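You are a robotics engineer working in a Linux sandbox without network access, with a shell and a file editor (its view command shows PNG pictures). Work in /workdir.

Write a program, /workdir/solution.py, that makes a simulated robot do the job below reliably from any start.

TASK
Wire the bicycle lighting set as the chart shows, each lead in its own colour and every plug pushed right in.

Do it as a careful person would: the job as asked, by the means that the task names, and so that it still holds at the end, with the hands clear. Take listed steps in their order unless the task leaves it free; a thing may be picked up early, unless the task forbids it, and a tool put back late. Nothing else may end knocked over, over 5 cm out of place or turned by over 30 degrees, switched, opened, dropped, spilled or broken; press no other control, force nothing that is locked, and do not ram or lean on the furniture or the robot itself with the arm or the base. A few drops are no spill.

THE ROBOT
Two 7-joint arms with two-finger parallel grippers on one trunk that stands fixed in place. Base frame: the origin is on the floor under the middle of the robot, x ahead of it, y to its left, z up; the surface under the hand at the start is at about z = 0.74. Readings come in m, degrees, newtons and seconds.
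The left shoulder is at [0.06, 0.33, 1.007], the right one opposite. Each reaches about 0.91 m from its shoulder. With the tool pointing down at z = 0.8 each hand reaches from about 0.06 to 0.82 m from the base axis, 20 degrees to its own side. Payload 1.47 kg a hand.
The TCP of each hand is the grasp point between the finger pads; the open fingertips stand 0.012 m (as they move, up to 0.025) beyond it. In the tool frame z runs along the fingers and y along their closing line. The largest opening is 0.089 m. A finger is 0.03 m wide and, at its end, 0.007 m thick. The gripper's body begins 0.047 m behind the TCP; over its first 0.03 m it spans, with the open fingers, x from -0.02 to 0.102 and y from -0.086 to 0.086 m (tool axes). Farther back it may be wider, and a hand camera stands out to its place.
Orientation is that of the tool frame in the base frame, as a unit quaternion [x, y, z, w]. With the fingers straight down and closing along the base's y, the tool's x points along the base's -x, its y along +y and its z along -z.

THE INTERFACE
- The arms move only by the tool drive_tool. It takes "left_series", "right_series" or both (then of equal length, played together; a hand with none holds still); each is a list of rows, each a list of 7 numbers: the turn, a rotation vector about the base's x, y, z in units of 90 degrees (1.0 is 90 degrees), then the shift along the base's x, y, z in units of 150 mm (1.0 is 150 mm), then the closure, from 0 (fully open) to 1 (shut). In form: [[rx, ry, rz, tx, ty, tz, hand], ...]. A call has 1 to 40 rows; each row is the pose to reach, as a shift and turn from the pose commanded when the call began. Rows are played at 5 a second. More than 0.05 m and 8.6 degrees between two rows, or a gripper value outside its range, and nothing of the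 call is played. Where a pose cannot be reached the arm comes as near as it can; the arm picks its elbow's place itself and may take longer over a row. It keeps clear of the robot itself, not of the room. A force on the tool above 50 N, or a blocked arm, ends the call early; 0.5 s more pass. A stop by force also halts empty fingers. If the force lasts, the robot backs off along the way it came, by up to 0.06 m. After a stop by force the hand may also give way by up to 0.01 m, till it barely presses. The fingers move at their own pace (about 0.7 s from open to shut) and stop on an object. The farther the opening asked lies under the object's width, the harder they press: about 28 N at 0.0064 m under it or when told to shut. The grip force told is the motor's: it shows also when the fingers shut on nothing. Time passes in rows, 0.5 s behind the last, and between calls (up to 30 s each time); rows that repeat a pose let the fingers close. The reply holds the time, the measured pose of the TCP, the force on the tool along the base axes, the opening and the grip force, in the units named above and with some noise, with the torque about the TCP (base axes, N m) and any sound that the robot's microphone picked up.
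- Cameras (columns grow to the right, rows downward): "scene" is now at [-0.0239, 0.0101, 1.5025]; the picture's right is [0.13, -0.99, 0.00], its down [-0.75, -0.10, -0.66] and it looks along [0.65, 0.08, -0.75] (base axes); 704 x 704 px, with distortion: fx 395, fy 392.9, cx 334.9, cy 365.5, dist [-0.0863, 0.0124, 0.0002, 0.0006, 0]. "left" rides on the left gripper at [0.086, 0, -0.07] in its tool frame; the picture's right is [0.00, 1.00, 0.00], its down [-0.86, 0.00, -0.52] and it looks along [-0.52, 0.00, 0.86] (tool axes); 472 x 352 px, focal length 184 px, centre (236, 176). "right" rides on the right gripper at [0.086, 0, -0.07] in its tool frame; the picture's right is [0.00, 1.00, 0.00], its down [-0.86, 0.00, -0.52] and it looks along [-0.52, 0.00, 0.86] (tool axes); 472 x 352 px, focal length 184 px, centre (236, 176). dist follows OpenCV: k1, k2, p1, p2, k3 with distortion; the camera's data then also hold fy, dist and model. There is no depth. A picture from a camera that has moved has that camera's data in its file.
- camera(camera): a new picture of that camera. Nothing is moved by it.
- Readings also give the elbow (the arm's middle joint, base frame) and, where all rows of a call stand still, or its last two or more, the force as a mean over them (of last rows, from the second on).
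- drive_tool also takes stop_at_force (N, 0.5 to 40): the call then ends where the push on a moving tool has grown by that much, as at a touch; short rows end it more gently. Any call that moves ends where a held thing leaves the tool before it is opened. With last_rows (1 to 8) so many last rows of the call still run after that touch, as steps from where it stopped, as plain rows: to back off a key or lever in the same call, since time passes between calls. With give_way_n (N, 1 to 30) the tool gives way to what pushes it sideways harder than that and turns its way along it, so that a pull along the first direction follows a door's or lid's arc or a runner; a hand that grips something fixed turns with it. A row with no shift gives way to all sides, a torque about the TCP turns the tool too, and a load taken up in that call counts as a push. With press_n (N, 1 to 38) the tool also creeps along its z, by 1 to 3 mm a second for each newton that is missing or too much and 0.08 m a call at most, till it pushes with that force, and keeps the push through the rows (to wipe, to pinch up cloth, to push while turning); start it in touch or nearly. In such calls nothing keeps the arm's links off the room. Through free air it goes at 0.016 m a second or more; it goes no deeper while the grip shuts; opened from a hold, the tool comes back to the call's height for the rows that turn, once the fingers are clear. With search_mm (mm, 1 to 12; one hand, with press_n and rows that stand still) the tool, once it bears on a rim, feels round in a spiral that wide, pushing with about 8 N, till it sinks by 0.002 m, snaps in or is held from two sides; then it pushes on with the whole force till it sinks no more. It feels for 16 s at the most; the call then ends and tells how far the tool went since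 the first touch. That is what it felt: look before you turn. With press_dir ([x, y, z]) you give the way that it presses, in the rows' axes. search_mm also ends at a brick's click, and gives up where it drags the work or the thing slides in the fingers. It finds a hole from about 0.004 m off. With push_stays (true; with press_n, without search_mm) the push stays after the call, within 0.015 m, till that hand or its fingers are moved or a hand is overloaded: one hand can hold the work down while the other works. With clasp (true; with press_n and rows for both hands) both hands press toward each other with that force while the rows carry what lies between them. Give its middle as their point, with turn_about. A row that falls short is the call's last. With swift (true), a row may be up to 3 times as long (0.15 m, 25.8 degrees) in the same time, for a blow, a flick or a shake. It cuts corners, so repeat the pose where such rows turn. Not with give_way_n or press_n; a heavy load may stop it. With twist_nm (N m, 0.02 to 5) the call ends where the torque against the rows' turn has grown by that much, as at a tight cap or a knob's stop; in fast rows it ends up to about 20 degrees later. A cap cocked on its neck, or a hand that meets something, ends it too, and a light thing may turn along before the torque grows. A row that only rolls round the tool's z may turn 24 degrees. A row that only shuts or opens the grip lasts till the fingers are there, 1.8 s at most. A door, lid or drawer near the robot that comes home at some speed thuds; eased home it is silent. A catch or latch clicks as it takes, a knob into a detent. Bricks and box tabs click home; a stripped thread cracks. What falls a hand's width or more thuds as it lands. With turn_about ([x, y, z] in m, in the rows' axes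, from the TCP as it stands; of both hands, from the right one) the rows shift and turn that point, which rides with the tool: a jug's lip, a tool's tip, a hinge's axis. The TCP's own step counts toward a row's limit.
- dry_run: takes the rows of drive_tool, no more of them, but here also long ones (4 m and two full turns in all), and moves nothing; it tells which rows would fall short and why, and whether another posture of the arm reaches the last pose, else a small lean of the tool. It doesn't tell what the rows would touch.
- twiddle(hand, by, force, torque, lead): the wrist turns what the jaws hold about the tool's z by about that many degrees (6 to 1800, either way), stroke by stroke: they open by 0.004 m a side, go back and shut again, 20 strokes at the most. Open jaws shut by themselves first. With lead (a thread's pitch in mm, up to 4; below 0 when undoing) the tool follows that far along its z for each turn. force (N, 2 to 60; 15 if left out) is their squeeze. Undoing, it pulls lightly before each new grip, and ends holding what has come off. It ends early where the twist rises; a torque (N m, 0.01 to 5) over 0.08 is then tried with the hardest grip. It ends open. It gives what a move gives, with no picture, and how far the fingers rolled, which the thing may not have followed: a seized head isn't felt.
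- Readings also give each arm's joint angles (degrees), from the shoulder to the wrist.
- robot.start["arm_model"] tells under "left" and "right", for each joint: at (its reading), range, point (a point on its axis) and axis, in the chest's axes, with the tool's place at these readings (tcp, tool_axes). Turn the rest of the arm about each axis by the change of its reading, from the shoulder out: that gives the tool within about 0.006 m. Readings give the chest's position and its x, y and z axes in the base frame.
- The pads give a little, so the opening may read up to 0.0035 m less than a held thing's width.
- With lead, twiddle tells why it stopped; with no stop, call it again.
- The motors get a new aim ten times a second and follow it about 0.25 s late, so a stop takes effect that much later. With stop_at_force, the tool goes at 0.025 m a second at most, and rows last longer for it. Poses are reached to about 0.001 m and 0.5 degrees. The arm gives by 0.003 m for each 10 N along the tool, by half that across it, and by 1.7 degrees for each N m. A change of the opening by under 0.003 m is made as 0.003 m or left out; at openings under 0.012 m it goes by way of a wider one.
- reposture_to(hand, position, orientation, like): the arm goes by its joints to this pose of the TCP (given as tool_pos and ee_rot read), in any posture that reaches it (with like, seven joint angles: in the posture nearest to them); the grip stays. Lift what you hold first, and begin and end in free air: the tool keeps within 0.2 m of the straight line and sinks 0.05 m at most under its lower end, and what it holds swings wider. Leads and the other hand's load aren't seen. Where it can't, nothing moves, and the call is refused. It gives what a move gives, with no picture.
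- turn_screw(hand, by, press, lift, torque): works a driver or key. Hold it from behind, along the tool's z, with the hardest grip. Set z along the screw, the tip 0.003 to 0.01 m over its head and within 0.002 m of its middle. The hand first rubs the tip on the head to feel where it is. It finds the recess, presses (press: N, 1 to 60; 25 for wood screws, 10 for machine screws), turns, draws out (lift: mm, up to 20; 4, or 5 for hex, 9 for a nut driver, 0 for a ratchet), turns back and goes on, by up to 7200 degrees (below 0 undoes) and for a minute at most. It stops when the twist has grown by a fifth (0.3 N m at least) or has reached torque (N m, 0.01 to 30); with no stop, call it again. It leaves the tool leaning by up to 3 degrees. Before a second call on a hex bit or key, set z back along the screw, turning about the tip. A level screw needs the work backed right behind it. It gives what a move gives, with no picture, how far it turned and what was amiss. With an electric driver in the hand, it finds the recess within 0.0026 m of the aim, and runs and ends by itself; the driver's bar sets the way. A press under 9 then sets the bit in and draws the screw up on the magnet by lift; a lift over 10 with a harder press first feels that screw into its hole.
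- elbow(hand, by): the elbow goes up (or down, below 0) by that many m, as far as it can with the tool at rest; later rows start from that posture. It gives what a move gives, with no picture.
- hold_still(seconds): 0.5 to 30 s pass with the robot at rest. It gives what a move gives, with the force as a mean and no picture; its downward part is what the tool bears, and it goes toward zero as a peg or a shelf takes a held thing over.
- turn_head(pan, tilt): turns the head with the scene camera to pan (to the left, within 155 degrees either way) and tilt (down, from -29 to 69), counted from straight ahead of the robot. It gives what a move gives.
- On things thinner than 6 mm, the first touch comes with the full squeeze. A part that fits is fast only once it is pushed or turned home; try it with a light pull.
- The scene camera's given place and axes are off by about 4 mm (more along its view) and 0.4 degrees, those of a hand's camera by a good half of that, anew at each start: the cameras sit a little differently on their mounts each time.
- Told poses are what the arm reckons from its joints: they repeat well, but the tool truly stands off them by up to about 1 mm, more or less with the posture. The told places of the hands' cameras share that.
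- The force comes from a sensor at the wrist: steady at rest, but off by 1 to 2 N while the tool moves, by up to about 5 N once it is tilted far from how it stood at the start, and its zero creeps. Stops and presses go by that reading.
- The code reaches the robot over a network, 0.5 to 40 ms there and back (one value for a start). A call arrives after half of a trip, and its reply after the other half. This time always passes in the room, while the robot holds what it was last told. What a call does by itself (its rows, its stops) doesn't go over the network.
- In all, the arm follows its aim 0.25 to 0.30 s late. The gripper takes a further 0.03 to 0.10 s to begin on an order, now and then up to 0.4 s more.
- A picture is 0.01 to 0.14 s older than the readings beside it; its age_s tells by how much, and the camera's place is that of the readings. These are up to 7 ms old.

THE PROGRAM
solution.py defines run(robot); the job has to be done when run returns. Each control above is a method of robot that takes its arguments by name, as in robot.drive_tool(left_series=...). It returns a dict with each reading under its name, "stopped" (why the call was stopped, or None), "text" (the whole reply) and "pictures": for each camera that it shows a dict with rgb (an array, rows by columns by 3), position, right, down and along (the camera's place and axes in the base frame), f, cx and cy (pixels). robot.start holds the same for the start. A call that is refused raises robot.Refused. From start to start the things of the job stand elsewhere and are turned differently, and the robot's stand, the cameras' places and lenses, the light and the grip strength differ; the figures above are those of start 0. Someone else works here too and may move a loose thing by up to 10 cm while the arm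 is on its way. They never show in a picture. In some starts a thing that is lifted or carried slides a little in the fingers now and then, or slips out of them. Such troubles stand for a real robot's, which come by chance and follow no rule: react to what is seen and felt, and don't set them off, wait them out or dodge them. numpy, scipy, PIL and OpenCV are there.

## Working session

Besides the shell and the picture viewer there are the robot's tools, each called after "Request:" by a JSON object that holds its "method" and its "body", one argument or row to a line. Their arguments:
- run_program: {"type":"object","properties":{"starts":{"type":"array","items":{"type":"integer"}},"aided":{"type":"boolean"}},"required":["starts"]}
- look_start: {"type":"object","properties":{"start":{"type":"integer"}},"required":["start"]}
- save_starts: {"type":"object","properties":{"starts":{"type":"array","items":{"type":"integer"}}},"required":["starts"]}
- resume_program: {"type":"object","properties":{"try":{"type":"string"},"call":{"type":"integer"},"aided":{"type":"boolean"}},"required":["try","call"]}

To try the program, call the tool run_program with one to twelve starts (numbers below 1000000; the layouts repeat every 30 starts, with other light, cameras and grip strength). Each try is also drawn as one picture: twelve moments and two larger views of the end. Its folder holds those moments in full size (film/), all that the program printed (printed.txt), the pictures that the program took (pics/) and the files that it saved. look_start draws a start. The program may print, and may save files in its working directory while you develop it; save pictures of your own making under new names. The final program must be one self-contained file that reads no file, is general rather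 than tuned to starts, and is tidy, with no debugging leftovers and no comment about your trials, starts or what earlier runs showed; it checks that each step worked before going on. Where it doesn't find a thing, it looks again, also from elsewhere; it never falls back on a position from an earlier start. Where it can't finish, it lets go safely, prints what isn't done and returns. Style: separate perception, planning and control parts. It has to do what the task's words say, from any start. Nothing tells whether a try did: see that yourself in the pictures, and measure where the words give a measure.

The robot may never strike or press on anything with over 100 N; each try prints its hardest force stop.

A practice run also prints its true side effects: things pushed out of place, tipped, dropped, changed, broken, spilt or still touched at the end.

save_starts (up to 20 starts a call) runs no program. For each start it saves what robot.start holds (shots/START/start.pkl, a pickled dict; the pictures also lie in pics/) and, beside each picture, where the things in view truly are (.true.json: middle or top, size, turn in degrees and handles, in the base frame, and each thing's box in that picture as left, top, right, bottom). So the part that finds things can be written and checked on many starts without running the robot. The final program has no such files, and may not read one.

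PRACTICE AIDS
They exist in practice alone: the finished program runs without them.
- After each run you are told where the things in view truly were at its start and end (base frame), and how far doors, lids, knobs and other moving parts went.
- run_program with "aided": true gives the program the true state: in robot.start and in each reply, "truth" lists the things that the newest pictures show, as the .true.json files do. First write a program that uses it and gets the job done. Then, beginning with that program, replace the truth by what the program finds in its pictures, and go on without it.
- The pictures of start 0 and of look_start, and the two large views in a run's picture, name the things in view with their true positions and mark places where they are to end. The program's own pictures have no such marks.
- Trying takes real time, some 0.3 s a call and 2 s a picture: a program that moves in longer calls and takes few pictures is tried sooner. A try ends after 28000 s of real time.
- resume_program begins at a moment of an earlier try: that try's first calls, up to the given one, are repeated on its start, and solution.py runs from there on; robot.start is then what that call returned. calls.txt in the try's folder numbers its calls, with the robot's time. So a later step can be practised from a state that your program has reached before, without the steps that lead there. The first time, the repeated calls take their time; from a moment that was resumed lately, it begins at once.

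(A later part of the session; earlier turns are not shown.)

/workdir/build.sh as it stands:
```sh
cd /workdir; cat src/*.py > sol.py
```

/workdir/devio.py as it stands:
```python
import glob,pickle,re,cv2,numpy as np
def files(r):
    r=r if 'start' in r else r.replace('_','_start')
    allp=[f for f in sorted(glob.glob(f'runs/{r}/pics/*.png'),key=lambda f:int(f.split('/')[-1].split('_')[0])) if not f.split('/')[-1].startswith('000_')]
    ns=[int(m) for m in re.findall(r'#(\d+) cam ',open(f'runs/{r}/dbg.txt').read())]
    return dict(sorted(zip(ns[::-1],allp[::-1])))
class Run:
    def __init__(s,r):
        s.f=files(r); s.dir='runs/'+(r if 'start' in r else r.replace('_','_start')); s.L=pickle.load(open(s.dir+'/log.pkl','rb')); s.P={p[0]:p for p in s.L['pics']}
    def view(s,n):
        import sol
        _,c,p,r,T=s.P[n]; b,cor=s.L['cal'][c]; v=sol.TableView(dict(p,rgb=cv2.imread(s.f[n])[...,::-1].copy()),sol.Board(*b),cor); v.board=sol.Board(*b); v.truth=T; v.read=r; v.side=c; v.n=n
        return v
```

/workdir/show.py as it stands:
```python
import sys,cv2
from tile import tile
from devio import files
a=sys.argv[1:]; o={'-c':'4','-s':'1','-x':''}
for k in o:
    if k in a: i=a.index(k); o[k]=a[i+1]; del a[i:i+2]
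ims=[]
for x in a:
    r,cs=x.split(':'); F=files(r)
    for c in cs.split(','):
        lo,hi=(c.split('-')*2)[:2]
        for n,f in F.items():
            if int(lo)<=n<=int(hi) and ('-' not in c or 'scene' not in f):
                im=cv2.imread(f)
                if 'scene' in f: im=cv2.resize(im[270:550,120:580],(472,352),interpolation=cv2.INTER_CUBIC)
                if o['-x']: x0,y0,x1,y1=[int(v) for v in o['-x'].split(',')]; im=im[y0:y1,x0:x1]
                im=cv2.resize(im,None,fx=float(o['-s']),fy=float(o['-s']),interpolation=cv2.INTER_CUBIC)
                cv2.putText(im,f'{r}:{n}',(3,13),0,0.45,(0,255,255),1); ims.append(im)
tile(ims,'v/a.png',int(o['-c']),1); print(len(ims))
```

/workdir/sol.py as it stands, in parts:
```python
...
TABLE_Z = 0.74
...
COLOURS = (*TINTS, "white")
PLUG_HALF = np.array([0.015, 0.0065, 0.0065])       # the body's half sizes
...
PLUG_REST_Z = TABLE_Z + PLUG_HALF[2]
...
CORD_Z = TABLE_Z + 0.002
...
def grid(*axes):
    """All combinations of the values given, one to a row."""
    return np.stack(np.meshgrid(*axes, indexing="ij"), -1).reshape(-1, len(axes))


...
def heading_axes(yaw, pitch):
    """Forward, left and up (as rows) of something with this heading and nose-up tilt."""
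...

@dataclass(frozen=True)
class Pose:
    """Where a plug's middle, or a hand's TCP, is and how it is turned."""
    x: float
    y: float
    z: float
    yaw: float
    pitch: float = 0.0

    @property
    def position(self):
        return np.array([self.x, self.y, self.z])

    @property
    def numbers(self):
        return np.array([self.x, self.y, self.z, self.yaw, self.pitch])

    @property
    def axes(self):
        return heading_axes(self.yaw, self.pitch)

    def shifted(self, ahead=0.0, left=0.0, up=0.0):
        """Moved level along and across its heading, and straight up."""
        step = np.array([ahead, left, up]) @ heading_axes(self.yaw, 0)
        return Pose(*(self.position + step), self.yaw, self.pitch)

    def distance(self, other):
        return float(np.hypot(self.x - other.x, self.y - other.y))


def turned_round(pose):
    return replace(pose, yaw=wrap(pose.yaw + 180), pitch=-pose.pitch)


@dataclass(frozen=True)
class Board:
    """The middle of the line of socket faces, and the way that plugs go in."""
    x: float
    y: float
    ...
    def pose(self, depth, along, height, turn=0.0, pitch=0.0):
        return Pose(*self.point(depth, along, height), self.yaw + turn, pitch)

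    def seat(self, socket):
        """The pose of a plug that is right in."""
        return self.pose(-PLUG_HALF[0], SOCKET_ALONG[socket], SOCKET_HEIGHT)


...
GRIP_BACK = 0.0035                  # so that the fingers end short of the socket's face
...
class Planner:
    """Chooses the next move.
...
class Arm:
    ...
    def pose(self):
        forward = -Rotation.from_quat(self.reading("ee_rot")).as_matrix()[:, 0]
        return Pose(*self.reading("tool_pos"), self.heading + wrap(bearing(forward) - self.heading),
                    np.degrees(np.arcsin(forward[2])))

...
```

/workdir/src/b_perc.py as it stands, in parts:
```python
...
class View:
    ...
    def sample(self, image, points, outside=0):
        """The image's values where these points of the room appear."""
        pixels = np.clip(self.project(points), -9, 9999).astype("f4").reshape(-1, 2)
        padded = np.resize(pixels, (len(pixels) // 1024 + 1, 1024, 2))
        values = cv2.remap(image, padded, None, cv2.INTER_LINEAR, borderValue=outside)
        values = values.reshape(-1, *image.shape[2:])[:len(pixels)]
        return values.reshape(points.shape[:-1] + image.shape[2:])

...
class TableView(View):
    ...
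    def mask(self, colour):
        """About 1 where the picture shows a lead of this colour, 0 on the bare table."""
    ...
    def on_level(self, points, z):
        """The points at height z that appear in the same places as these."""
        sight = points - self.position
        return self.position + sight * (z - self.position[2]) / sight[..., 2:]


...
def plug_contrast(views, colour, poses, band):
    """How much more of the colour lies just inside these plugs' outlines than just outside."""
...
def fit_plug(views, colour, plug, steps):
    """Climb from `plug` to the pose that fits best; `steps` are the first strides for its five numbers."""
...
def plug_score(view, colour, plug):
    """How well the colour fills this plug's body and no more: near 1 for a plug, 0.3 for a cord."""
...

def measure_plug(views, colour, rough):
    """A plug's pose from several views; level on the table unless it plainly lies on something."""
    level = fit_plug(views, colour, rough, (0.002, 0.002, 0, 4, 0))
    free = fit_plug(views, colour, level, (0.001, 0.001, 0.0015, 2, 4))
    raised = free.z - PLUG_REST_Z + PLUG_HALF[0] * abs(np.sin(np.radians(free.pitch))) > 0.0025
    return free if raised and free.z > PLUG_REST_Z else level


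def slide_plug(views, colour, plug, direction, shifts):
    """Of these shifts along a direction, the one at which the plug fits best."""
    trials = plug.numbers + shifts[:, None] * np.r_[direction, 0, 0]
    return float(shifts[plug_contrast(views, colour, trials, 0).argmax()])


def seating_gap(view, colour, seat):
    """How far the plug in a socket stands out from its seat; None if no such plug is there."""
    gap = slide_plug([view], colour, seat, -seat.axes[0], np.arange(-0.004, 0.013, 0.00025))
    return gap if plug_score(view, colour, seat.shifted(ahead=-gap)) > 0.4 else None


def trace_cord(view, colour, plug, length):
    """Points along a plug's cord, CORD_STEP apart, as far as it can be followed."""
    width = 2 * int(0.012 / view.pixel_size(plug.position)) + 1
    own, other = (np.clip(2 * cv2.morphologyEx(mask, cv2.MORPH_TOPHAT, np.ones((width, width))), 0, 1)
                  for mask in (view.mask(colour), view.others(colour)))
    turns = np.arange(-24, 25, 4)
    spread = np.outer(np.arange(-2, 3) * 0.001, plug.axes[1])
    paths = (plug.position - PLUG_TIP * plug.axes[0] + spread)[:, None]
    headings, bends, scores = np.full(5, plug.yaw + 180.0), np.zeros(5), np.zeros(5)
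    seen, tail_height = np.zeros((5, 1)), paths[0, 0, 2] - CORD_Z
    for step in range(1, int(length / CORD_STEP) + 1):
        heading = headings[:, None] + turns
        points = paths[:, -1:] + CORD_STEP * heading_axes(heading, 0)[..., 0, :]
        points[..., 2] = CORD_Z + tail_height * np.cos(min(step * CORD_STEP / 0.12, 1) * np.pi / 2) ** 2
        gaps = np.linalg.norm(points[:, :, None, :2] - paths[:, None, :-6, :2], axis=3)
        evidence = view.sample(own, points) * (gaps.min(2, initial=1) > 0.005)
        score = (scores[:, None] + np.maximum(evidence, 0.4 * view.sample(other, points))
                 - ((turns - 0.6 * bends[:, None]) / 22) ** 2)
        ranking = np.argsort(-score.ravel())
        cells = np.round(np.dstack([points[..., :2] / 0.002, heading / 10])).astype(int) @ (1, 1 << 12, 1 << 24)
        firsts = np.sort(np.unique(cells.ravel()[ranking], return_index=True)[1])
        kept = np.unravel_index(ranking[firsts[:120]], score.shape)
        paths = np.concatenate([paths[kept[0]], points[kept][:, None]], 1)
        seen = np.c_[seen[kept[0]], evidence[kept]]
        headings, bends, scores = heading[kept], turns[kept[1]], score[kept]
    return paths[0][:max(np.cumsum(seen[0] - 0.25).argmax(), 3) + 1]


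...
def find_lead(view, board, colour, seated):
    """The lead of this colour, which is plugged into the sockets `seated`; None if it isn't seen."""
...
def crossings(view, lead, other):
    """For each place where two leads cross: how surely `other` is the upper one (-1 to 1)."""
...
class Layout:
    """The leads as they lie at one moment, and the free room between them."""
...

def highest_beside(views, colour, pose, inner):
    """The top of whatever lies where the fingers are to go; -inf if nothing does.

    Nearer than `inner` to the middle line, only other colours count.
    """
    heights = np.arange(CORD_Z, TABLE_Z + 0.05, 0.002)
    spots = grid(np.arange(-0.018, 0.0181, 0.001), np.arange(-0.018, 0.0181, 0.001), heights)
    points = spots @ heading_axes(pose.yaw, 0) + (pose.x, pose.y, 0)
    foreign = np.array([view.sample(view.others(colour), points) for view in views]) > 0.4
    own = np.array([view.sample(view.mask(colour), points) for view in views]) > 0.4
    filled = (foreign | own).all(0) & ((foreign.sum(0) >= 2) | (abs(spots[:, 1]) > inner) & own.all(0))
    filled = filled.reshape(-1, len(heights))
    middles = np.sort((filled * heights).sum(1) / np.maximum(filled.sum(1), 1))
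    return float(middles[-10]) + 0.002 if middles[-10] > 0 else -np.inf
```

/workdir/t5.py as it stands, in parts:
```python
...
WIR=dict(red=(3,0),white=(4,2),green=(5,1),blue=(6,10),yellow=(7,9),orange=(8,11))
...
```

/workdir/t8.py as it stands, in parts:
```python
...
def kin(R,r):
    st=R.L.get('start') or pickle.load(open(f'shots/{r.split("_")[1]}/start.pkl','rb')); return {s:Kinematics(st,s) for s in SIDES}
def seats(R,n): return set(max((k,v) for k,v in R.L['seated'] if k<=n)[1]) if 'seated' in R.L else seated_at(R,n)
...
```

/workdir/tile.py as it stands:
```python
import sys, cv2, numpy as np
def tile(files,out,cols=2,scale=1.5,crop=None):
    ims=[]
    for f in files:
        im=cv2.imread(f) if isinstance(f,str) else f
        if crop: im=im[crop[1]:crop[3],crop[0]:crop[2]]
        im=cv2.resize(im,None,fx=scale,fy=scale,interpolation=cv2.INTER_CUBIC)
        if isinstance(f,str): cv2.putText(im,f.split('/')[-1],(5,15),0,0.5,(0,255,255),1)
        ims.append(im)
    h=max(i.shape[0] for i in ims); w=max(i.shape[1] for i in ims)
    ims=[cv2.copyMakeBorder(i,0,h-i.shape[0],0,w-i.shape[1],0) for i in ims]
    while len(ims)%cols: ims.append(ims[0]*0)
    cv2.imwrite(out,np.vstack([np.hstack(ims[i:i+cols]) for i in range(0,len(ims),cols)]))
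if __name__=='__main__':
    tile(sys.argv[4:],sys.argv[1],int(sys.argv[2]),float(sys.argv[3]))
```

View /workdir/v/a.png

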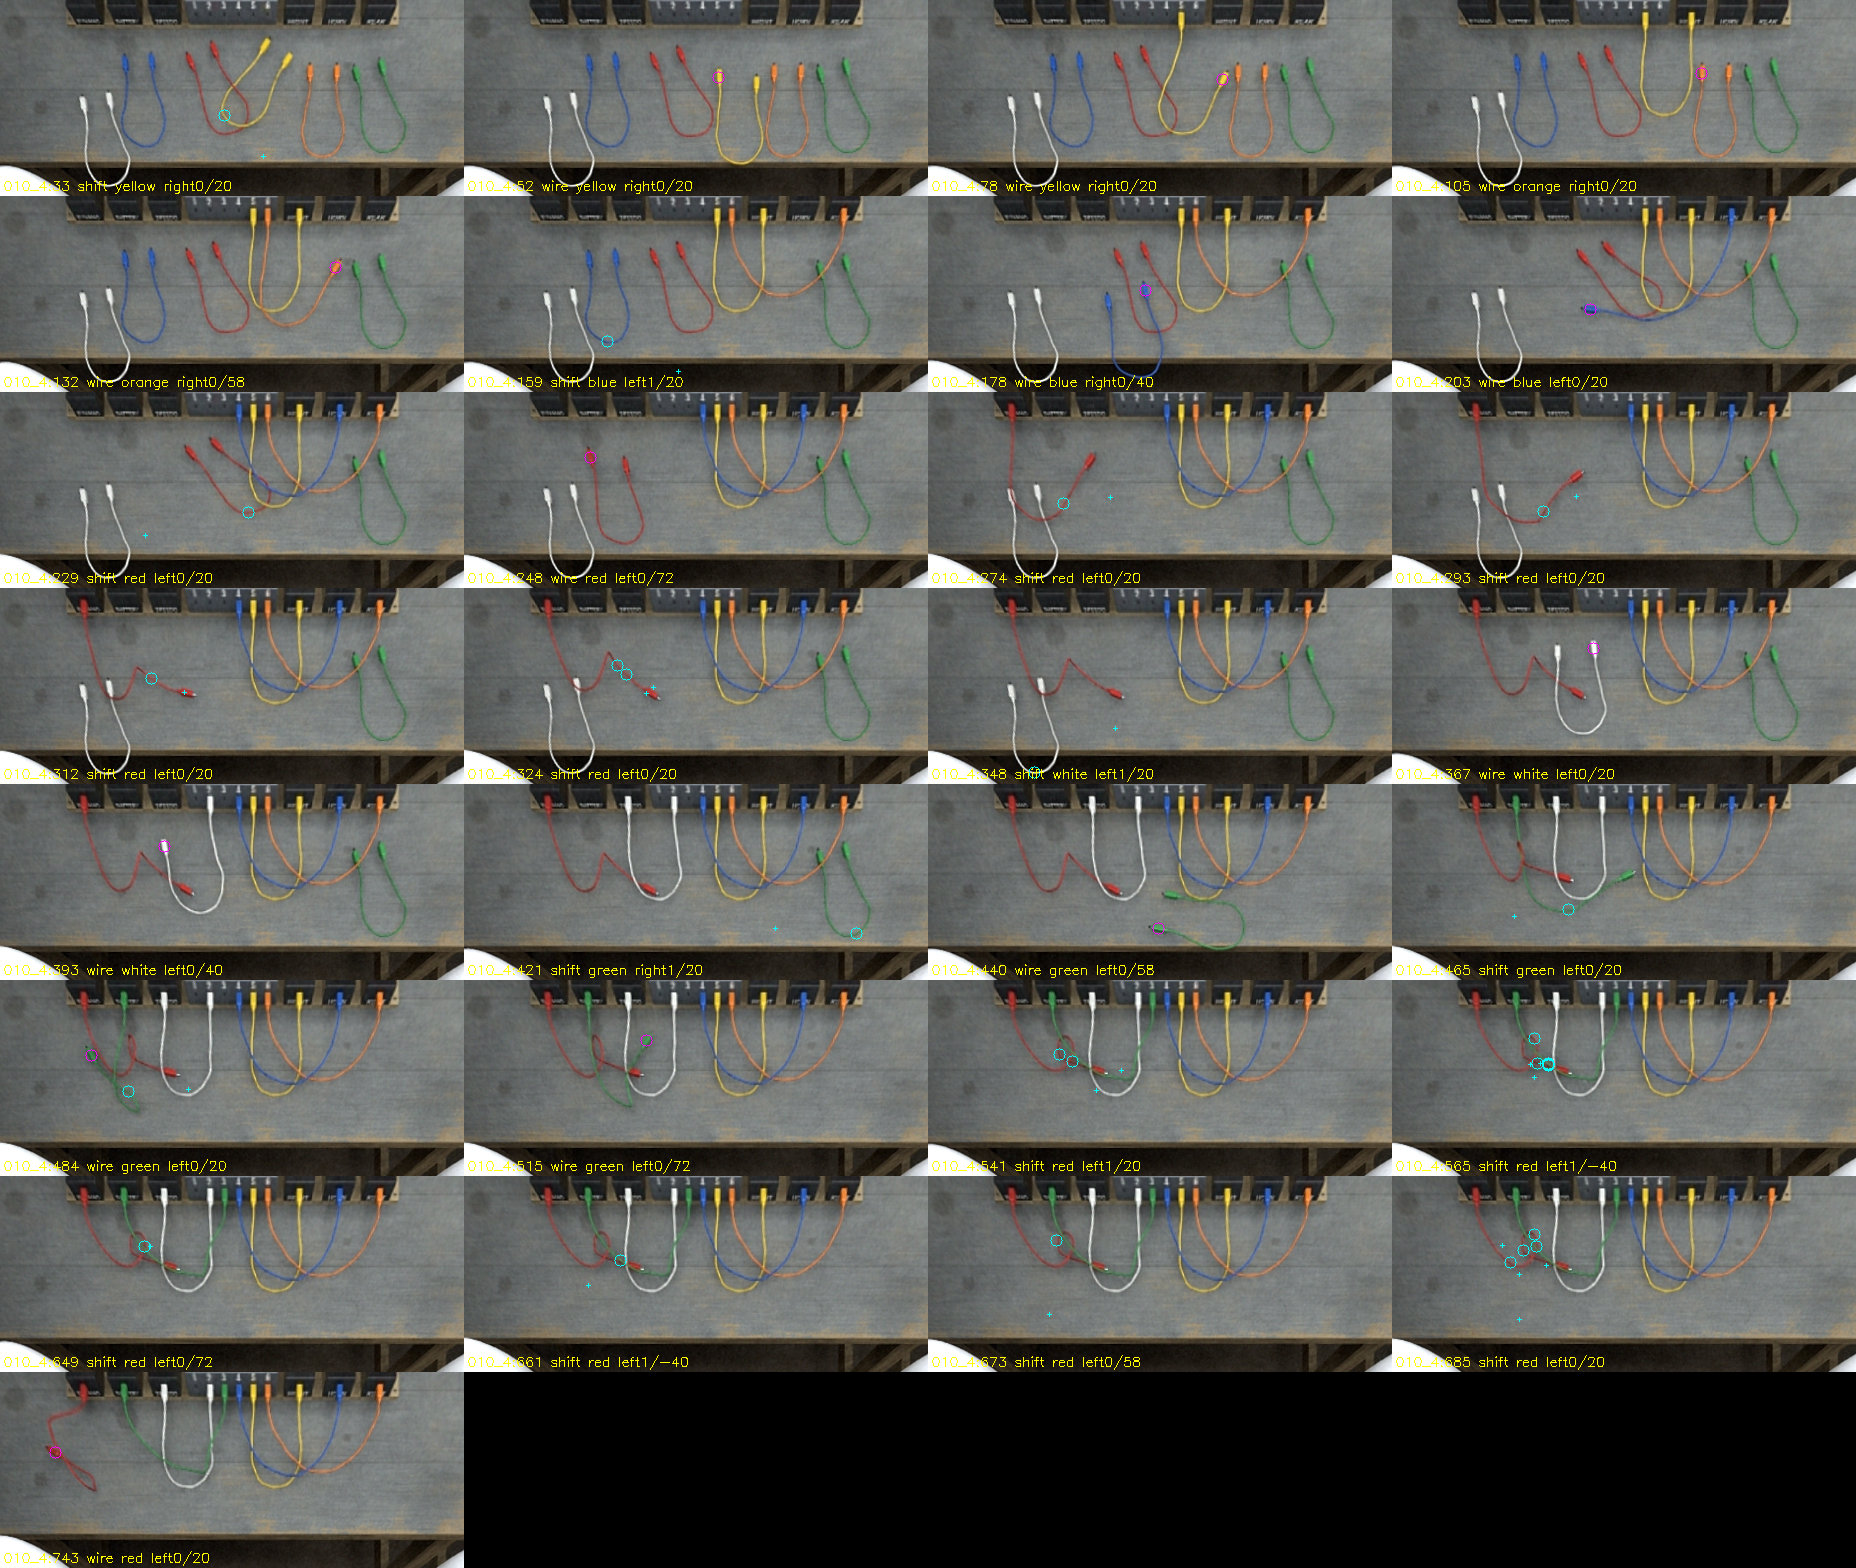

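```bash
cd /workdir && awk '/#721 /,/#742 /' runs/010_start4/dbg.txt | cut -c1-230; awk '/^inspect/,0' runs/010_start4/dbg.txt | grep seating_gap | cut -c1-120; grep -h "seating_gap" runs/010_start{0,1,3,22}/dbg.txt | awk '{print $NF}' | sort -g | uniq -c | tr '\n' ' '; python show.py 010_4:722-742,769-782 -c 5 -s 1.2 -x 86,20,386,290; cat > t10.py <<'E'
from t8 import *
for x in sys.argv[1:]:
    r,ns=x.split(':'); R=Run(r); K=kin(R,r)
    for n in map(int,ns.split(',')):
        v=R.view(n); S=seats(R,n); B=v.board; P=Planner(K,B,WIR)
        leads={c:find_lead(v,B,c,[s for s in WIR[c] if s in S]) for c in COLOURS}; leads={c:l for c,l in leads.items() if l}; Ly=Layout(v,B,leads)
        for a,b in itertools.combinations(leads,2):
            c=crossings(v,leads[a],leads[b])
            if c: print(r,n,b,'over',a,np.round(c,2))
E
python t10.py 010_2:33,79 010_4:33,274,465
```

```text
  #721 cam scene
survey [] ->  red[[(695.0,399.0,780.0 y-0.0 p0.0), (558.6,201.9,746.5 y-116.0 p0.0)] [0, None] -- n43]
order [, ] -> [red] 
shift [, Shift(red left1/20 (562.5,333.9,742.0 y-116.6 p0.0) top (605.0,569.0,795.0 y-50.4 p0.0) end (605.0,352.7,773.0 y-50.4 p0.0))]
  #722 t1418 drive l  p [440.4, 599.9, 960.1] F [-0.1, -0.5, -0.6] w 14.9 J [-70, -5, 35, 124, -150]  
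  #723 t1423 repos l {'like': [-14, 5, 20, 119, -2, 56, 70]} p [537.6, 284.7, 930.5] F [0.4, -0.5, -0.6] w 14.9 J [-13, 4, 18, 118, 70]  
  #724 t1425 drive l  p [537.8, 284.7, 849.0] F [0.2, -0.6, -0.5] w 14.9 J [-12, 11, 18, 124, 72]  
  #725 cam left
  #726 dry []
  #727 t1426 drive l  p [596.0, 300.5, 825.4] F [0.6, -0.4, -0.5] w 14.9 J [-14, 25, 16, 109, 66]  
  #728 cam left
  #729 t1428 drive l  p [515.3, 340.4, 824.9] F [0.1, -0.5, -0.5] w 14.9 J [-19, 12, 16, 128, 58]  
  #730 cam left
measure_cord [[V725, V728, V730], red, (562.5,333.9,742.0 y-116.6 p0.0)] -> (559.8,335.2,754.0 y-122.6 p0.0) 
highest_beside [[V725, V728, V730], red, (559.8,335.2,754.0 y-122.6 p0.0), 0.007] -> -inf 
  #731 t1430 drive l  p [560.1, 335.5, 791.2] F [0.4, -0.7, -0.3] w 14.9 J [-14, 21, 14, 122, 63]  
  #732 t1432 drive l {'stop_': 3} p [559.8, 335.0, 770.6] F [0.3, -0.6, -0.5] w 14.9 J [-16, 24, 15, 122, 64]  
  #733 t1433 drive l  p [559.8, 335.1, 770.6] F [0.5, -0.6, -0.5] w 2.7 J [-16, 24, 15, 122, 64]  
  #734 t1441 drive l {'stop_': 4} p [587.5, 461.3, 795.9] F [2.5, -3.0, -0.9] w 2.7 J [-18, 27, 4, 111, 87]  stopped in row 9 (left hand): the force on the tool changed by as much as was asked; the commanded pose now lies on the r
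>>> trying again: the left hand didn't get through (stopped in row 9 (left hand): the force on the tool changed by as much as was asked; the commanded pose now lies on the row's line, as far along as the tool got)
let_go []
  #735 t1443 drive l {'stop_': 4} p [588.3, 461.0, 773.7] F [3.2, -3.7, 0.7] w 2.7 J [-18, 30, 4, 111, 87]  
  #736 t1445 drive l  p [589.1, 460.3, 774.1] F [0.4, -0.5, -0.7] w 21.6 J [-18, 30, 4, 111, 87]  
  #737 t1448 drive l {'stop_': 4} p [585.5, 461.4, 824.1] F [2.0, -2.8, -1.7] w 21.9 J [-18, 24, 4, 110, 86]  stopped in row 4 (left hand): the force on the tool changed by as much as was asked; the commanded pose now lies on the 
  #738 t1450 drive l {'stop_': 4} p [588.1, 463.1, 776.9] F [0.8, -1.2, -0.3] w 21.9 J [-16, 29, 2, 111, 88]  
  #739 t1452 drive l  p [588.0, 463.1, 776.9] F [0.4, -0.7, -0.4] w 34.8 J [-16, 29, 2, 111, 88]  
  #740 t1455 drive l {'stop_': 4} p [588.6, 461.0, 832.7] F [1.3, -2.6, -1.8] w 34.8 J [-17, 24, 3, 109, 86]  
  #741 t1457 drive l  p [587.0, 430.6, 888.9] F [6.4, -5.4, -9.9] w 37.5 J [-16, 19, 4, 105, 84]  stopped in row 6 (left hand): the force on the tool passed its limit at 57 N (the readings are from after the stop); the commanded p
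  #742 t1462 repos l {'like': [-75, -7, 40, 123, 5, 63, -153]} p [439.9, 600.3, 960.3] F [0.1, -0.8, -0.8] w 37.5 J [-66, -4, 32, 124, -149]  
seating_gap [V770, red, (694.5,398.5,780.0 y-0.0 p0.0)] -> 0.00175 
seating_gap [V773, red, (694.5,398.5,780.0 y-0.0 p0.0)] -> 0.0105 
seating_gap [V776, red, (694.5,398.5,780.0 y-0.0 p0.0)] -> -0.004 
seating_gap [V779, green, (694.5,303.5,780.0 y-0.0 p0.0)] -> 0.00025 
seating_gap [V782, white, (694.4,208.5,780.0 y-0.0 p0.0)] -> 0.00025 
seating_gap [V785, red, (694.4,133.5,780.0 y-0.0 p0.0)] -> -0.00025 
seating_gap [V788, white, (694.3,99.5,780.0 y-0.0 p0.0)] -> 3.469e-18 
seating_gap [V791, green, (694.3,65.5,780.0 y-0.0 p0.0)] -> 3.469e-18 
seating_gap [V796, blue, (695.4,32.4,780.0 y-0.0 p0.0)] -> 0.00075 
seating_gap [V799, yellow, (695.4,-1.6,780.0 y-0.0 p0.0)] -> 0.0005 
seating_gap [V802, orange, (695.4,-35.6,780.0 y-0.0 p0.0)] -> -0.001 
seating_gap [V805, yellow, (695.3,-110.6,780.0 y-0.0 p0.0)] -> 0.0005 
seating_gap [V808, blue, (695.3,-205.6,780.0 y-0.0 p0.0)] -> 3.469e-18 
seating_gap [V811, orange, (695.3,-300.6,780.0 y-0.0 p0.0)] -> -0.001 
      2 -0.00175       2 -0.0015       1 -0.00125       2 -0.001      12 -0.00075      12 -0.0005      23 -0.00025      10 3.469e-18       9 0.00025       4 0.0005       1 0.00125 8
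010_2 33 yellow over orange [-1.  1.]
010_2 79 yellow over orange [-0.81 -1.  ]
010_4 33 yellow over red [-1.  1.]
010_4 274 white over red [-1.]
010_4 274 yellow over orange [-1.]
010_4 274 green over orange [0.15]
010_4 274 blue over orange [1.]
010_4 274 blue over yellow [1. 1.]
010_4 465 green over red [-1.    0.19 -1.  ]
010_4 465 white over red [1.]
010_4 465 yellow over orange [-1.]
010_4 465 blue over orange [1.]
010_4 465 blue over yellow [1. 1.]
```

View /workdir/v/a.png

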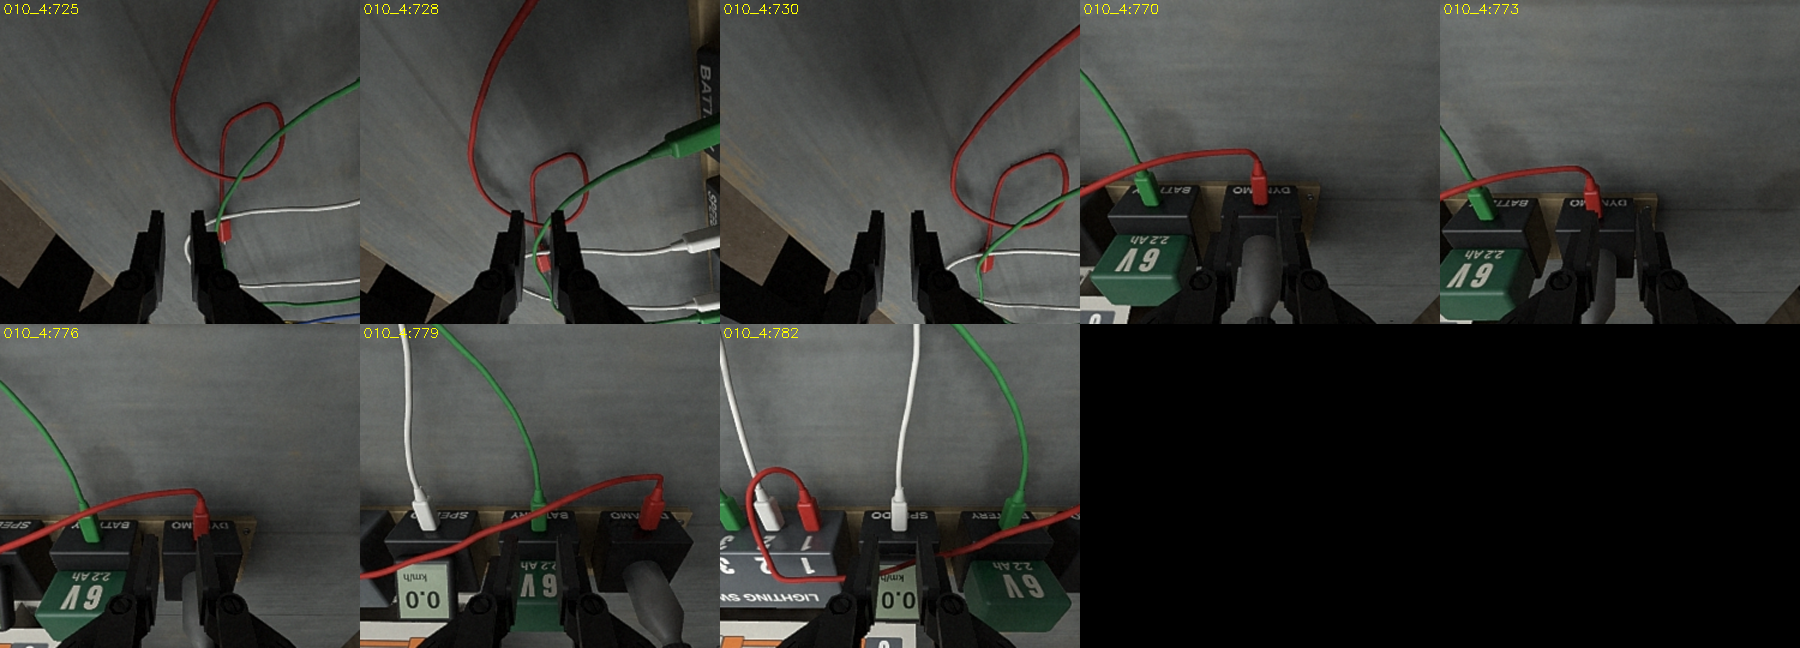

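```bash
cd /workdir && cp -r src src_010 && python - <<'E'
s=open('src/b_perc.py').read()
a=s.index('def measure_plug('); b=s.index('def trace_cord(')
s=s[:a]+'''def measure_plug(views, colour, rough):
    """A plug's pose from several views; level on the table unless it plainly isn't."""
    trials = np.array([(*views[0].on_level(rough.position, z), rough.yaw, pitch)
                       for z in np.arange(PLUG_REST_Z, TABLE_Z + 0.06, 0.002)
                       for pitch in range(-40, 41, 10)])
    free = Pose(*trials[plug_contrast(views, colour, trials, 0.002).argmax()])
    free = fit_plug(views, colour, free, (0.001, 0.001, 0.0015, 3, 4))
    raised = free.z - PLUG_REST_Z + PLUG_HALF[0] * abs(np.sin(np.radians(free.pitch))) > 0.0025
    if raised and free.z > PLUG_REST_Z:
        return free
    return fit_plug(views, colour, replace(free, z=PLUG_REST_Z, pitch=0), (0.002, 0.002, 0, 4, 0))


def seating_gap(view, colour, seat):
    """How far the plug in a socket stands out from its seat; None if no such plug is there."""
    gaps = np.arange(-0.003, 0.013, 0.00025)
    trials = seat.numbers - np.outer(gaps, np.r_[seat.axes[0], 0, 0])
    gap = float(gaps[plug_contrast([view], colour, trials, 0).argmax()])
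    return gap if plug_score(view, colour, seat.shifted(ahead=-gap)) > 0.4 else None


'''+s[b:]
a=s.index('def highest_beside(')
s=s[:a]+'''@dataclass(frozen=True)
class Surroundings:
    """What lies where the fingers are to go for a thing."""
    covered: bool                   # something runs right over it
    high: bool                      # something passes beside it, higher than its top
    low: bool                       # something lies beside it, lower than its top


def surroundings(views, colour, pose, radius):
    """Look round a plug or a piece of cord for places that show the same lead in all views."""
    heights = np.arange(CORD_Z, pose.z + 0.05, 0.002)
    spots = grid(np.arange(-0.017, 0.0171, 0.001), np.arange(-0.0175, 0.018, 0.001), heights)
    points = spots @ heading_axes(pose.yaw, 0) + (pose.x, pose.y, 0)
    shows = {each: np.array([view.sample(view.mask(each), points) > 0.4 for view in views])
             for each in COLOURS}
    own = shows.pop(colour)
    hidden = own & (spots[:, 2] < pose.z)
    foreign = np.any([(seen | hidden).all(0) & (seen.sum(0) >= 2) for seen in shows.values()], 0)
    own = own.all(0) & (abs(spots[:, 1]) > radius + 0.0045)

    def levels(filled):
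        """For each spot on the table, the middle height of what is over it; nan if nothing is."""
        filled = filled.reshape(-1, len(heights))
        return np.where(filled.any(1), filled @ heights / np.maximum(filled.sum(1), 1), np.nan)

    def present(found):
        return bool(found.sum() >= 8)

    left, top = spots[::len(heights), 1], pose.z + radius
    own_over, level = levels(own) > top - 0.002, levels(foreign | own)
    return Surroundings(
        covered=(present((levels(foreign) > top) & (abs(left) < 0.005))
                 or present(own_over & (left > 0)) and present(own_over & (left < 0))),
        high=present(level > top + 0.003),
        low=present((level <= top + 0.003) & (level > pose.z - radius - 0.008)))


'''
open('src/b_perc.py','w').write(s)
E
sh build.sh; cat > t11.py <<'E'
import sys,re,glob,time
from devio import *
from sol import *
from tile import tile
ims=[]; E=[]
for d in sorted(glob.glob('runs/010*')):
    R=Run(d[5:]); txt=open(d+'/dbg.txt').read()
    for m in re.finditer(r'measure_plug \[\[V(\d+), V(\d+), V(\d+)\], (\w+), \((\S+),(\S+),(\S+) y(\S+) p.*?-> \((\S+),(\S+),(\S+) y(\S+) p(\S+?)\)(.*)\n(.*)',txt):
        vs=[R.view(int(m[i])) for i in(1,2,3)]; c=m[4]; rough=Pose(float(m[5])/1e3,float(m[6])/1e3,float(m[7])/1e3,float(m[8])); old=Pose(float(m[9])/1e3,float(m[10])/1e3,float(m[11])/1e3,float(m[12]),float(m[13]))
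        t=time.time(); p=measure_plug(vs,c,rough); s=surroundings(vs,c,p.shifted(ahead=-GRIP_BACK),.0065); t=time.time()-t
        hb=m[15].split('->')[-1]; diff=np.abs(p.numbers-old.numbers)*[1e3,1e3,1e3,1,1]
        if diff[:3].max()>1 or diff[3:].max()>2 or s.covered or s.high or s.low or 'inf' not in hb:
            print(d[5:],m[1],c,'diff',diff.round(1),'z%.1f p%.0f'%(p.z*1e3,p.pitch),'C'*s.covered+'H'*s.high+'L'*s.low,hb,m[14][-24:],round(t,1))
E
python t11.py
```

```text
010_start0 212 blue diff [0.3 0.  0.3 0.  0.8] z748.6 p-2 L  0.748  yaw 29.0 tilt 90 z 0.749 0.2
010_start0 252 blue diff [0.1 0.1 0.  0.2 0. ] z746.5 p0 L  0.749  yaw 30.0 tilt 90 z 0.749 0.2
010_start1 442 green diff [0.1 0.  0.  0.3 0. ] z746.5 p0 L  0.788  aw -12.0 tilt 90 z 0.747 0.2
010_start12 169 orange diff [0.1 0.1 0.  0.3 0. ] z746.5 p0 H  0.781    0.2
010_start12 274 blue diff [0.1 0.1 0.  0.4 0. ] z746.5 p0 HL  0.76  yaw -4.0 tilt 90 z 0.746 0.2
010_start12 305 blue diff [0.1 0.1 0.  0.2 0. ] z746.5 p0 HL  0.76  yaw -2.0 tilt 90 z 0.746 0.2
010_start12 336 blue diff [0.  0.  0.  0.1 0. ] z746.5 p0 HL  0.762  yaw -3.0 tilt 90 z 0.746 0.2
010_start12 488 green diff [0.  0.3 0.  0.  0. ] z746.5 p0 L  0.7695  aw 265.0 tilt 90 z 0.746 0.2
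010_start12 555 green diff [0.1 0.1 0.  0.4 0. ] z746.5 p0 L  0.746  aw 165.0 tilt 90 z 0.747 0.2
010_start12 769 green diff [0.1 0.  0.  0.3 0. ] z746.5 p0 L  0.746  aw 165.0 tilt 90 z 0.747 0.2
010_start12 849 green diff [0.  0.2 0.  0.5 0. ] z746.5 p0 HL  0.77  yaw 52.0 tilt 90 z 0.746 0.2
010_start12 880 green diff [0.1 0.1 0.  0.4 0. ] z746.5 p0 L  0.749  yaw 88.0 tilt 90 z 0.746 0.2
010_start12 923 green diff [0.  0.  0.  0.1 0.4] z749.0 p-14 HL  0.764   yaw 7.0 tilt 78 z 0.749 0.2
010_start12 954 green diff [0.1 0.  0.  0.1 0.4] z749.1 p-17 L  0.776  yaw -54.0 tilt 76 z 0.75 0.2
010_start2 1029 yellow diff [0.  0.1 0.  0.5 0. ] z746.5 p0 L  0.782  aw -63.0 tilt 90 z 0.749 0.2
010_start22 373 green diff [0.  0.1 0.  0.1 0. ] z746.5 p0   0.792  aw -64.0 tilt 90 z 0.746 0.2
010_start22 404 green diff [0.1 0.  0.  0.2 0. ] z746.5 p0   0.786  aw -81.0 tilt 89 z 0.747 0.2
010_start3 65 yellow diff [0. 0. 0. 0. 0.] z746.5 p0 L  0.751  yaw 35.0 tilt 90 z 0.746 0.2
010_start3 148 orange diff [0. 0. 0. 0. 0.] z746.5 p0 H  0.772    0.2
010_start4 488 green diff [0.1 0.1 0.  0.1 0. ] z746.5 p0 H  0.767  yaw 30.0 tilt 90 z 0.749 0.2
```

```bash
cd /workdir && python - <<'E'
s=open('src/b_perc.py').read()
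s=s.replace('''    own = own.all(0) & (abs(spots[:, 1]) > radius + 0.0045)
''','''    top = pose.z + radius
    itself = abs(spots[:, 1]) < max(radius + 0.004, 0.008) - 0.3 * np.maximum(spots[:, 2] - top, 0)
    own = own.all(0) & ~itself
''')
s=s.replace('''    left, top = spots[::len(heights), 1], pose.z + radius
    own_over, level = levels(own) > top - 0.002, levels(foreign | own)
    return Surroundings(
        covered=(present((levels(foreign) > top) & (abs(left) < 0.005))
                 or present(own_over & (left > 0)) and present(own_over & (left < 0))),
''','''    left, level = spots[::len(heights), 1], levels(foreign | own)
    own_over = levels(own) > top
    return Surroundings(
        covered=(present((level > top) & (abs(left) < 0.005))
                 or present(own_over & (left > 0)) and present(own_over & (left < 0))),
''')
open('src/b_perc.py','w').write(s)
E
sh build.sh; cat >> t11.py <<'E'
    for m in re.finditer(r'measure_cord \[\[V(\d+), V(\d+), V(\d+)\], (\w+), .*?-> \((\S+),(\S+),(\S+) y(\S+) p.*\n(.*)',txt):
        vs=[R.view(int(m[i])) for i in(1,2,3)]; c=m[4]; p=Pose(float(m[5])/1e3,float(m[6])/1e3,float(m[7])/1e3,float(m[8])); s=surroundings(vs,c,p,.002); hb=m[9].split('->')[-1]
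        if (s.covered or s.high or s.low or 'inf' not in hb) and not(d.endswith('start2') and int(m[1])>640): print('   cord',d[5:],m[1],c,'z%.0f'%(p.z*1e3),'C'*s.covered+'H'*s.high+'L'*s.low,hb)
E
python t11.py | sed 's/diff \[.*\]//' | cut -c1-60 | paste - - 
```

```text
010_start0 212 blue  z748.6 p-2 L  0.748  yaw 29.0 tilt 90 z	010_start0 252 blue  z746.5 p0 L  0.749  yaw 30.0 tilt 90 z 
010_start0 310 red  z746.5 p0 CH  -inf  aw -56.0 tilt 90 z 0	010_start1 442 green  z746.5 p0 L  0.788  aw -12.0 tilt 90 z
   cord 010_start1 248 blue z745 L  0.769 	   cord 010_start1 395 green z742   0.79 
010_start12 169 orange  z746.5 p0 H  0.781    0.3	010_start12 274 blue  z746.5 p0 HL  0.76  yaw -4.0 tilt 90 z
010_start12 305 blue  z746.5 p0 HL  0.76  yaw -2.0 tilt 90 z	010_start12 336 blue  z746.5 p0 HL  0.762  yaw -3.0 tilt 90 
010_start12 488 green  z746.5 p0 L  0.7695  aw 265.0 tilt 90	010_start12 555 green  z746.5 p0 L  0.746  aw 165.0 tilt 90 
010_start12 769 green  z746.5 p0 L  0.746  aw 165.0 tilt 90 	010_start12 849 green  z746.5 p0 HL  0.77  yaw 52.0 tilt 90 
010_start12 880 green  z746.5 p0 L  0.749  yaw 88.0 tilt 90 	010_start12 923 green  z749.0 p-14 HL  0.764   yaw 7.0 tilt 
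010_start12 954 green  z749.1 p-17 L  0.776  yaw -54.0 tilt 	   cord 010_start12 500 green z748   0.778 
   cord 010_start12 512 green z748 L  0.75 	   cord 010_start12 524 green z748 L  0.789 
   cord 010_start12 567 green z746 CHL  0.78 	   cord 010_start12 579 green z746 CHL  0.781 
   cord 010_start12 591 green z775 L  0.772 	   cord 010_start12 781 green z747 CHL  0.781 
   cord 010_start12 793 green z740 CH  0.764 	   cord 010_start12 805 green z775 L  0.771 
   cord 010_start12 818 green z747 CHL  0.7848 	   cord 010_start12 830 green z775 L  0.771 
   cord 010_start12 892 green z747 CH  0.775 	   cord 010_start12 904 green z778   0.764 
   cord 010_start12 966 green z744 H  0.755 	   cord 010_start12 978 green z748 L  0.751 
010_start2 1029 yellow  z746.5 p0 L  0.782  aw -63.0 tilt 90	   cord 010_start2 549 yellow z753 CHL  0.78 
   cord 010_start2 561 yellow z744 CHL  0.76 	   cord 010_start2 633 yellow z751 CHL  0.768 
010_start22 373 green  z746.5 p0   0.792  aw -64.0 tilt 90 z	010_start22 404 green  z746.5 p0   0.786  aw -81.0 tilt 89 z
010_start3 65 yellow  z746.5 p0 L  0.751  yaw 35.0 tilt 90 z	010_start3 148 orange  z746.5 p0 H  0.772    0.2
010_start4 488 green  z746.5 p0 H  0.767  yaw 30.0 tilt 90 z	   cord 010_start4 500 green z761   0.747 
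   cord 010_start4 545 red z745 H  0.786 	   cord 010_start4 557 red z740 CH  0.7768 
   cord 010_start4 569 red z746 CHL  0.791 	   cord 010_start4 593 red z750 CHL  0.79 
   cord 010_start4 605 red z743 CH  0.778 	   cord 010_start4 617 red z750 CHL  0.79 
   cord 010_start4 629 red z760 CH  0.783 	   cord 010_start4 641 red z744 CHL  0.791 
   cord 010_start4 653 red z766 HL  0.79 	   cord 010_start4 665 red z748 CHL  0.782 
   cord 010_start4 677 red z744 CH  0.782 	   cord 010_start4 689 red z743 L  0.75 
   cord 010_start4 701 red z765 HL  0.791 	   cord 010_start4 713 red z758 CHL  0.783 
```

```bash
cd /workdir && python show.py 010_0:310-316 010_12:849-854 -c 6 -s 1.4 -x 126,40,346,270; cat > t12.py <<'E'
from devio import *
from sol import *
for r,n,c in(('010_0',310,'red'),('010_12',849,'green')):
    R=Run(r); m=re.search(r'measure_plug \[\[V%d, V(\d+), V(\d+)\].*?-> \((\S+),(\S+),(\S+) y(\S+) p'%n,open(R.dir+'/dbg.txt').read()); views=[R.view(k) for k in(n,int(m[1]),int(m[2]))]
    pose=Pose(*[float(m[i])/1e3 for i in(3,4,5)],float(m[6])).shifted(ahead=-.0035)
    heights = np.arange(CORD_Z, pose.z + 0.05, 0.002)
    A,Lf=np.arange(-0.024, 0.0241, 0.002), np.arange(-0.018, 0.0181, 0.002)
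    spots = grid(A,Lf, heights); points = spots @ heading_axes(pose.yaw, 0) + (pose.x, pose.y, 0)
    own=np.array([v.sample(v.mask(c),points)>.4 for v in views]).all(0).reshape(len(A),len(Lf),-1)
    for row in own: print(' '.join('%2d'%round((heights[x].max()-.74)*1e3) if x.any() else ' .' for x in row))
    print()
E
python t12.py
```

```text
6
 .  .  .  .  .  . 42 28 22 14  8  .  .  .  .  .  .  .  .
 .  .  .  .  .  . 42 36 22 16  8  .  .  .  .  .  .  .  .
 .  .  .  .  .  . 42 36 30 16 10  .  .  .  .  .  .  .  .
 .  .  .  .  .  . 42 36 32 18 10  .  .  .  .  .  .  .  .
 .  .  .  .  .  . 42 36 32 26 12  .  .  .  .  .  .  .  .
 .  .  .  .  .  . 42 36 32 26 22  .  .  .  .  .  .  .  .
 .  .  .  .  .  . 40 38 32 26 22 16  .  .  .  .  .  .  .
 .  .  .  .  .  . 38 38 32 26 22 16  .  .  .  .  .  .  .
 .  .  .  .  .  . 36 38 32 26 22 16 12  .  .  .  .  .  .
 .  .  .  .  .  . 34 36 32 26 22 16 12  .  .  .  .  .  .
 .  .  .  .  .  . 32 34 32 26 22 16 12  .  .  .  .  .  .
 .  .  .  .  .  . 30 32 32 28 22 16 12  .  .  .  .  .  .
 .  .  .  .  .  . 28 30 30 28 22 16 12  .  .  .  .  .  .
 .  .  .  .  .  . 26 28 28 28 22 16 12  .  .  .  .  .  .
 .  .  .  .  .  . 24 26 26 26 22 16 12  .  .  .  .  .  .
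 .  .  .  .  .  . 22 24 24 24 22 18 12  .  .  .  .  .  .
 .  .  .  .  .  . 20 22 22 22 22 16 12  .  .  .  .  .  .
 .  .  .  .  .  . 18 20 20 20 20 16 12  .  .  .  .  .  .
 .  .  .  .  .  . 16 18 18 18 18 16 12  .  .  .  .  .  .
 .  .  .  .  .  . 14 16 16 16 16 16 12  .  .  .  .  .  .
 .  .  .  .  .  . 10 14 14 14 14 14 12  .  .  .  .  .  .
 .  .  .  .  .  .  . 10 10 10 12 12 10  .  .  .  .  .  .
 .  .  .  .  .  .  .  4  6  6  8  8  6  .  .  .  .  .  .
 .  .  .  .  .  .  .  .  2  2  2  4  2  .  .  .  .  .  .
 .  .  .  .  .  .  .  .  .  .  .  .  .  .  .  .  .  .  .

 .  .  .  .  .  .  .  .  . 14  8  .  .  .  .  . 18 14 12
 .  .  .  .  .  .  .  .  . 16  8  .  .  .  . 18 16 14  4
 .  .  .  .  .  .  .  . 10 18 28  .  .  .  . 16 14  8  .
 .  .  .  .  .  .  .  . 12 18 28  .  . 20 18 14  8  .  .
 .  .  .  .  .  .  .  . 14 28 26 22 20 16 14  .  .  .  .
 .  .  .  .  .  .  .  8 32 28 24 22 18 16  .  .  .  .  .
 .  .  .  .  .  .  . 38 32 28 22 20 16 12  .  .  .  .  .
 .  .  .  .  .  . 42 38 32 28 22 18 16  .  .  .  .  .  .
 .  .  .  . 48 42 36 32 26 28 22 16 14  .  .  .  .  .  .
 .  .  . 44 40 36 30 24 22 26 22 18 12  .  .  .  .  .  .
 .  . 42 40 34 28 24 18 22 26 22 18 12  .  .  .  .  .  .
 .  . 28 32 26 22 16 16 22 28 22 16 12  .  .  .  .  .  .
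30 28 26 24 20 12 12 16 22 26 22 18 12  .  .  .  .  .  .
28 26 24 16  .  . 12 16 22 28 22 18 12  .  .  .  .  .  .
26 22  .  .  .  . 10 16 22 26 22 18 12  .  .  .  .  .  .
18  .  .  .  .  . 12 16 22 26 22 16 12  .  .  .  .  .  .
 .  .  .  .  .  . 12 16 22 24 22 18 12  .  .  .  .  .  .
 .  .  .  .  .  . 12 16 20 22 20 16 12  .  .  .  .  .  .
 .  .  .  .  .  . 12 16 20 20 18 16 12  .  .  .  .  .  .
 .  .  .  .  .  . 12 16 16 18 16 16 12  .  .  .  .  .  .
 .  .  .  .  .  . 12 14 14 14 14 14 12  .  .  .  .  .  .
 .  .  .  .  .  .  . 12 12 12 12 12  .  .  .  .  .  .  .
 .  .  .  .  .  .  .  6  8  8  8  6  .  .  .  .  .  .  .
 .  .  .  .  .  .  .  .  .  .  .  .  .  .  .  .  .  .  .
 .  .  .  .  .  .  .  .  .  .  .  .  .  .  .  .  .  .  .
```

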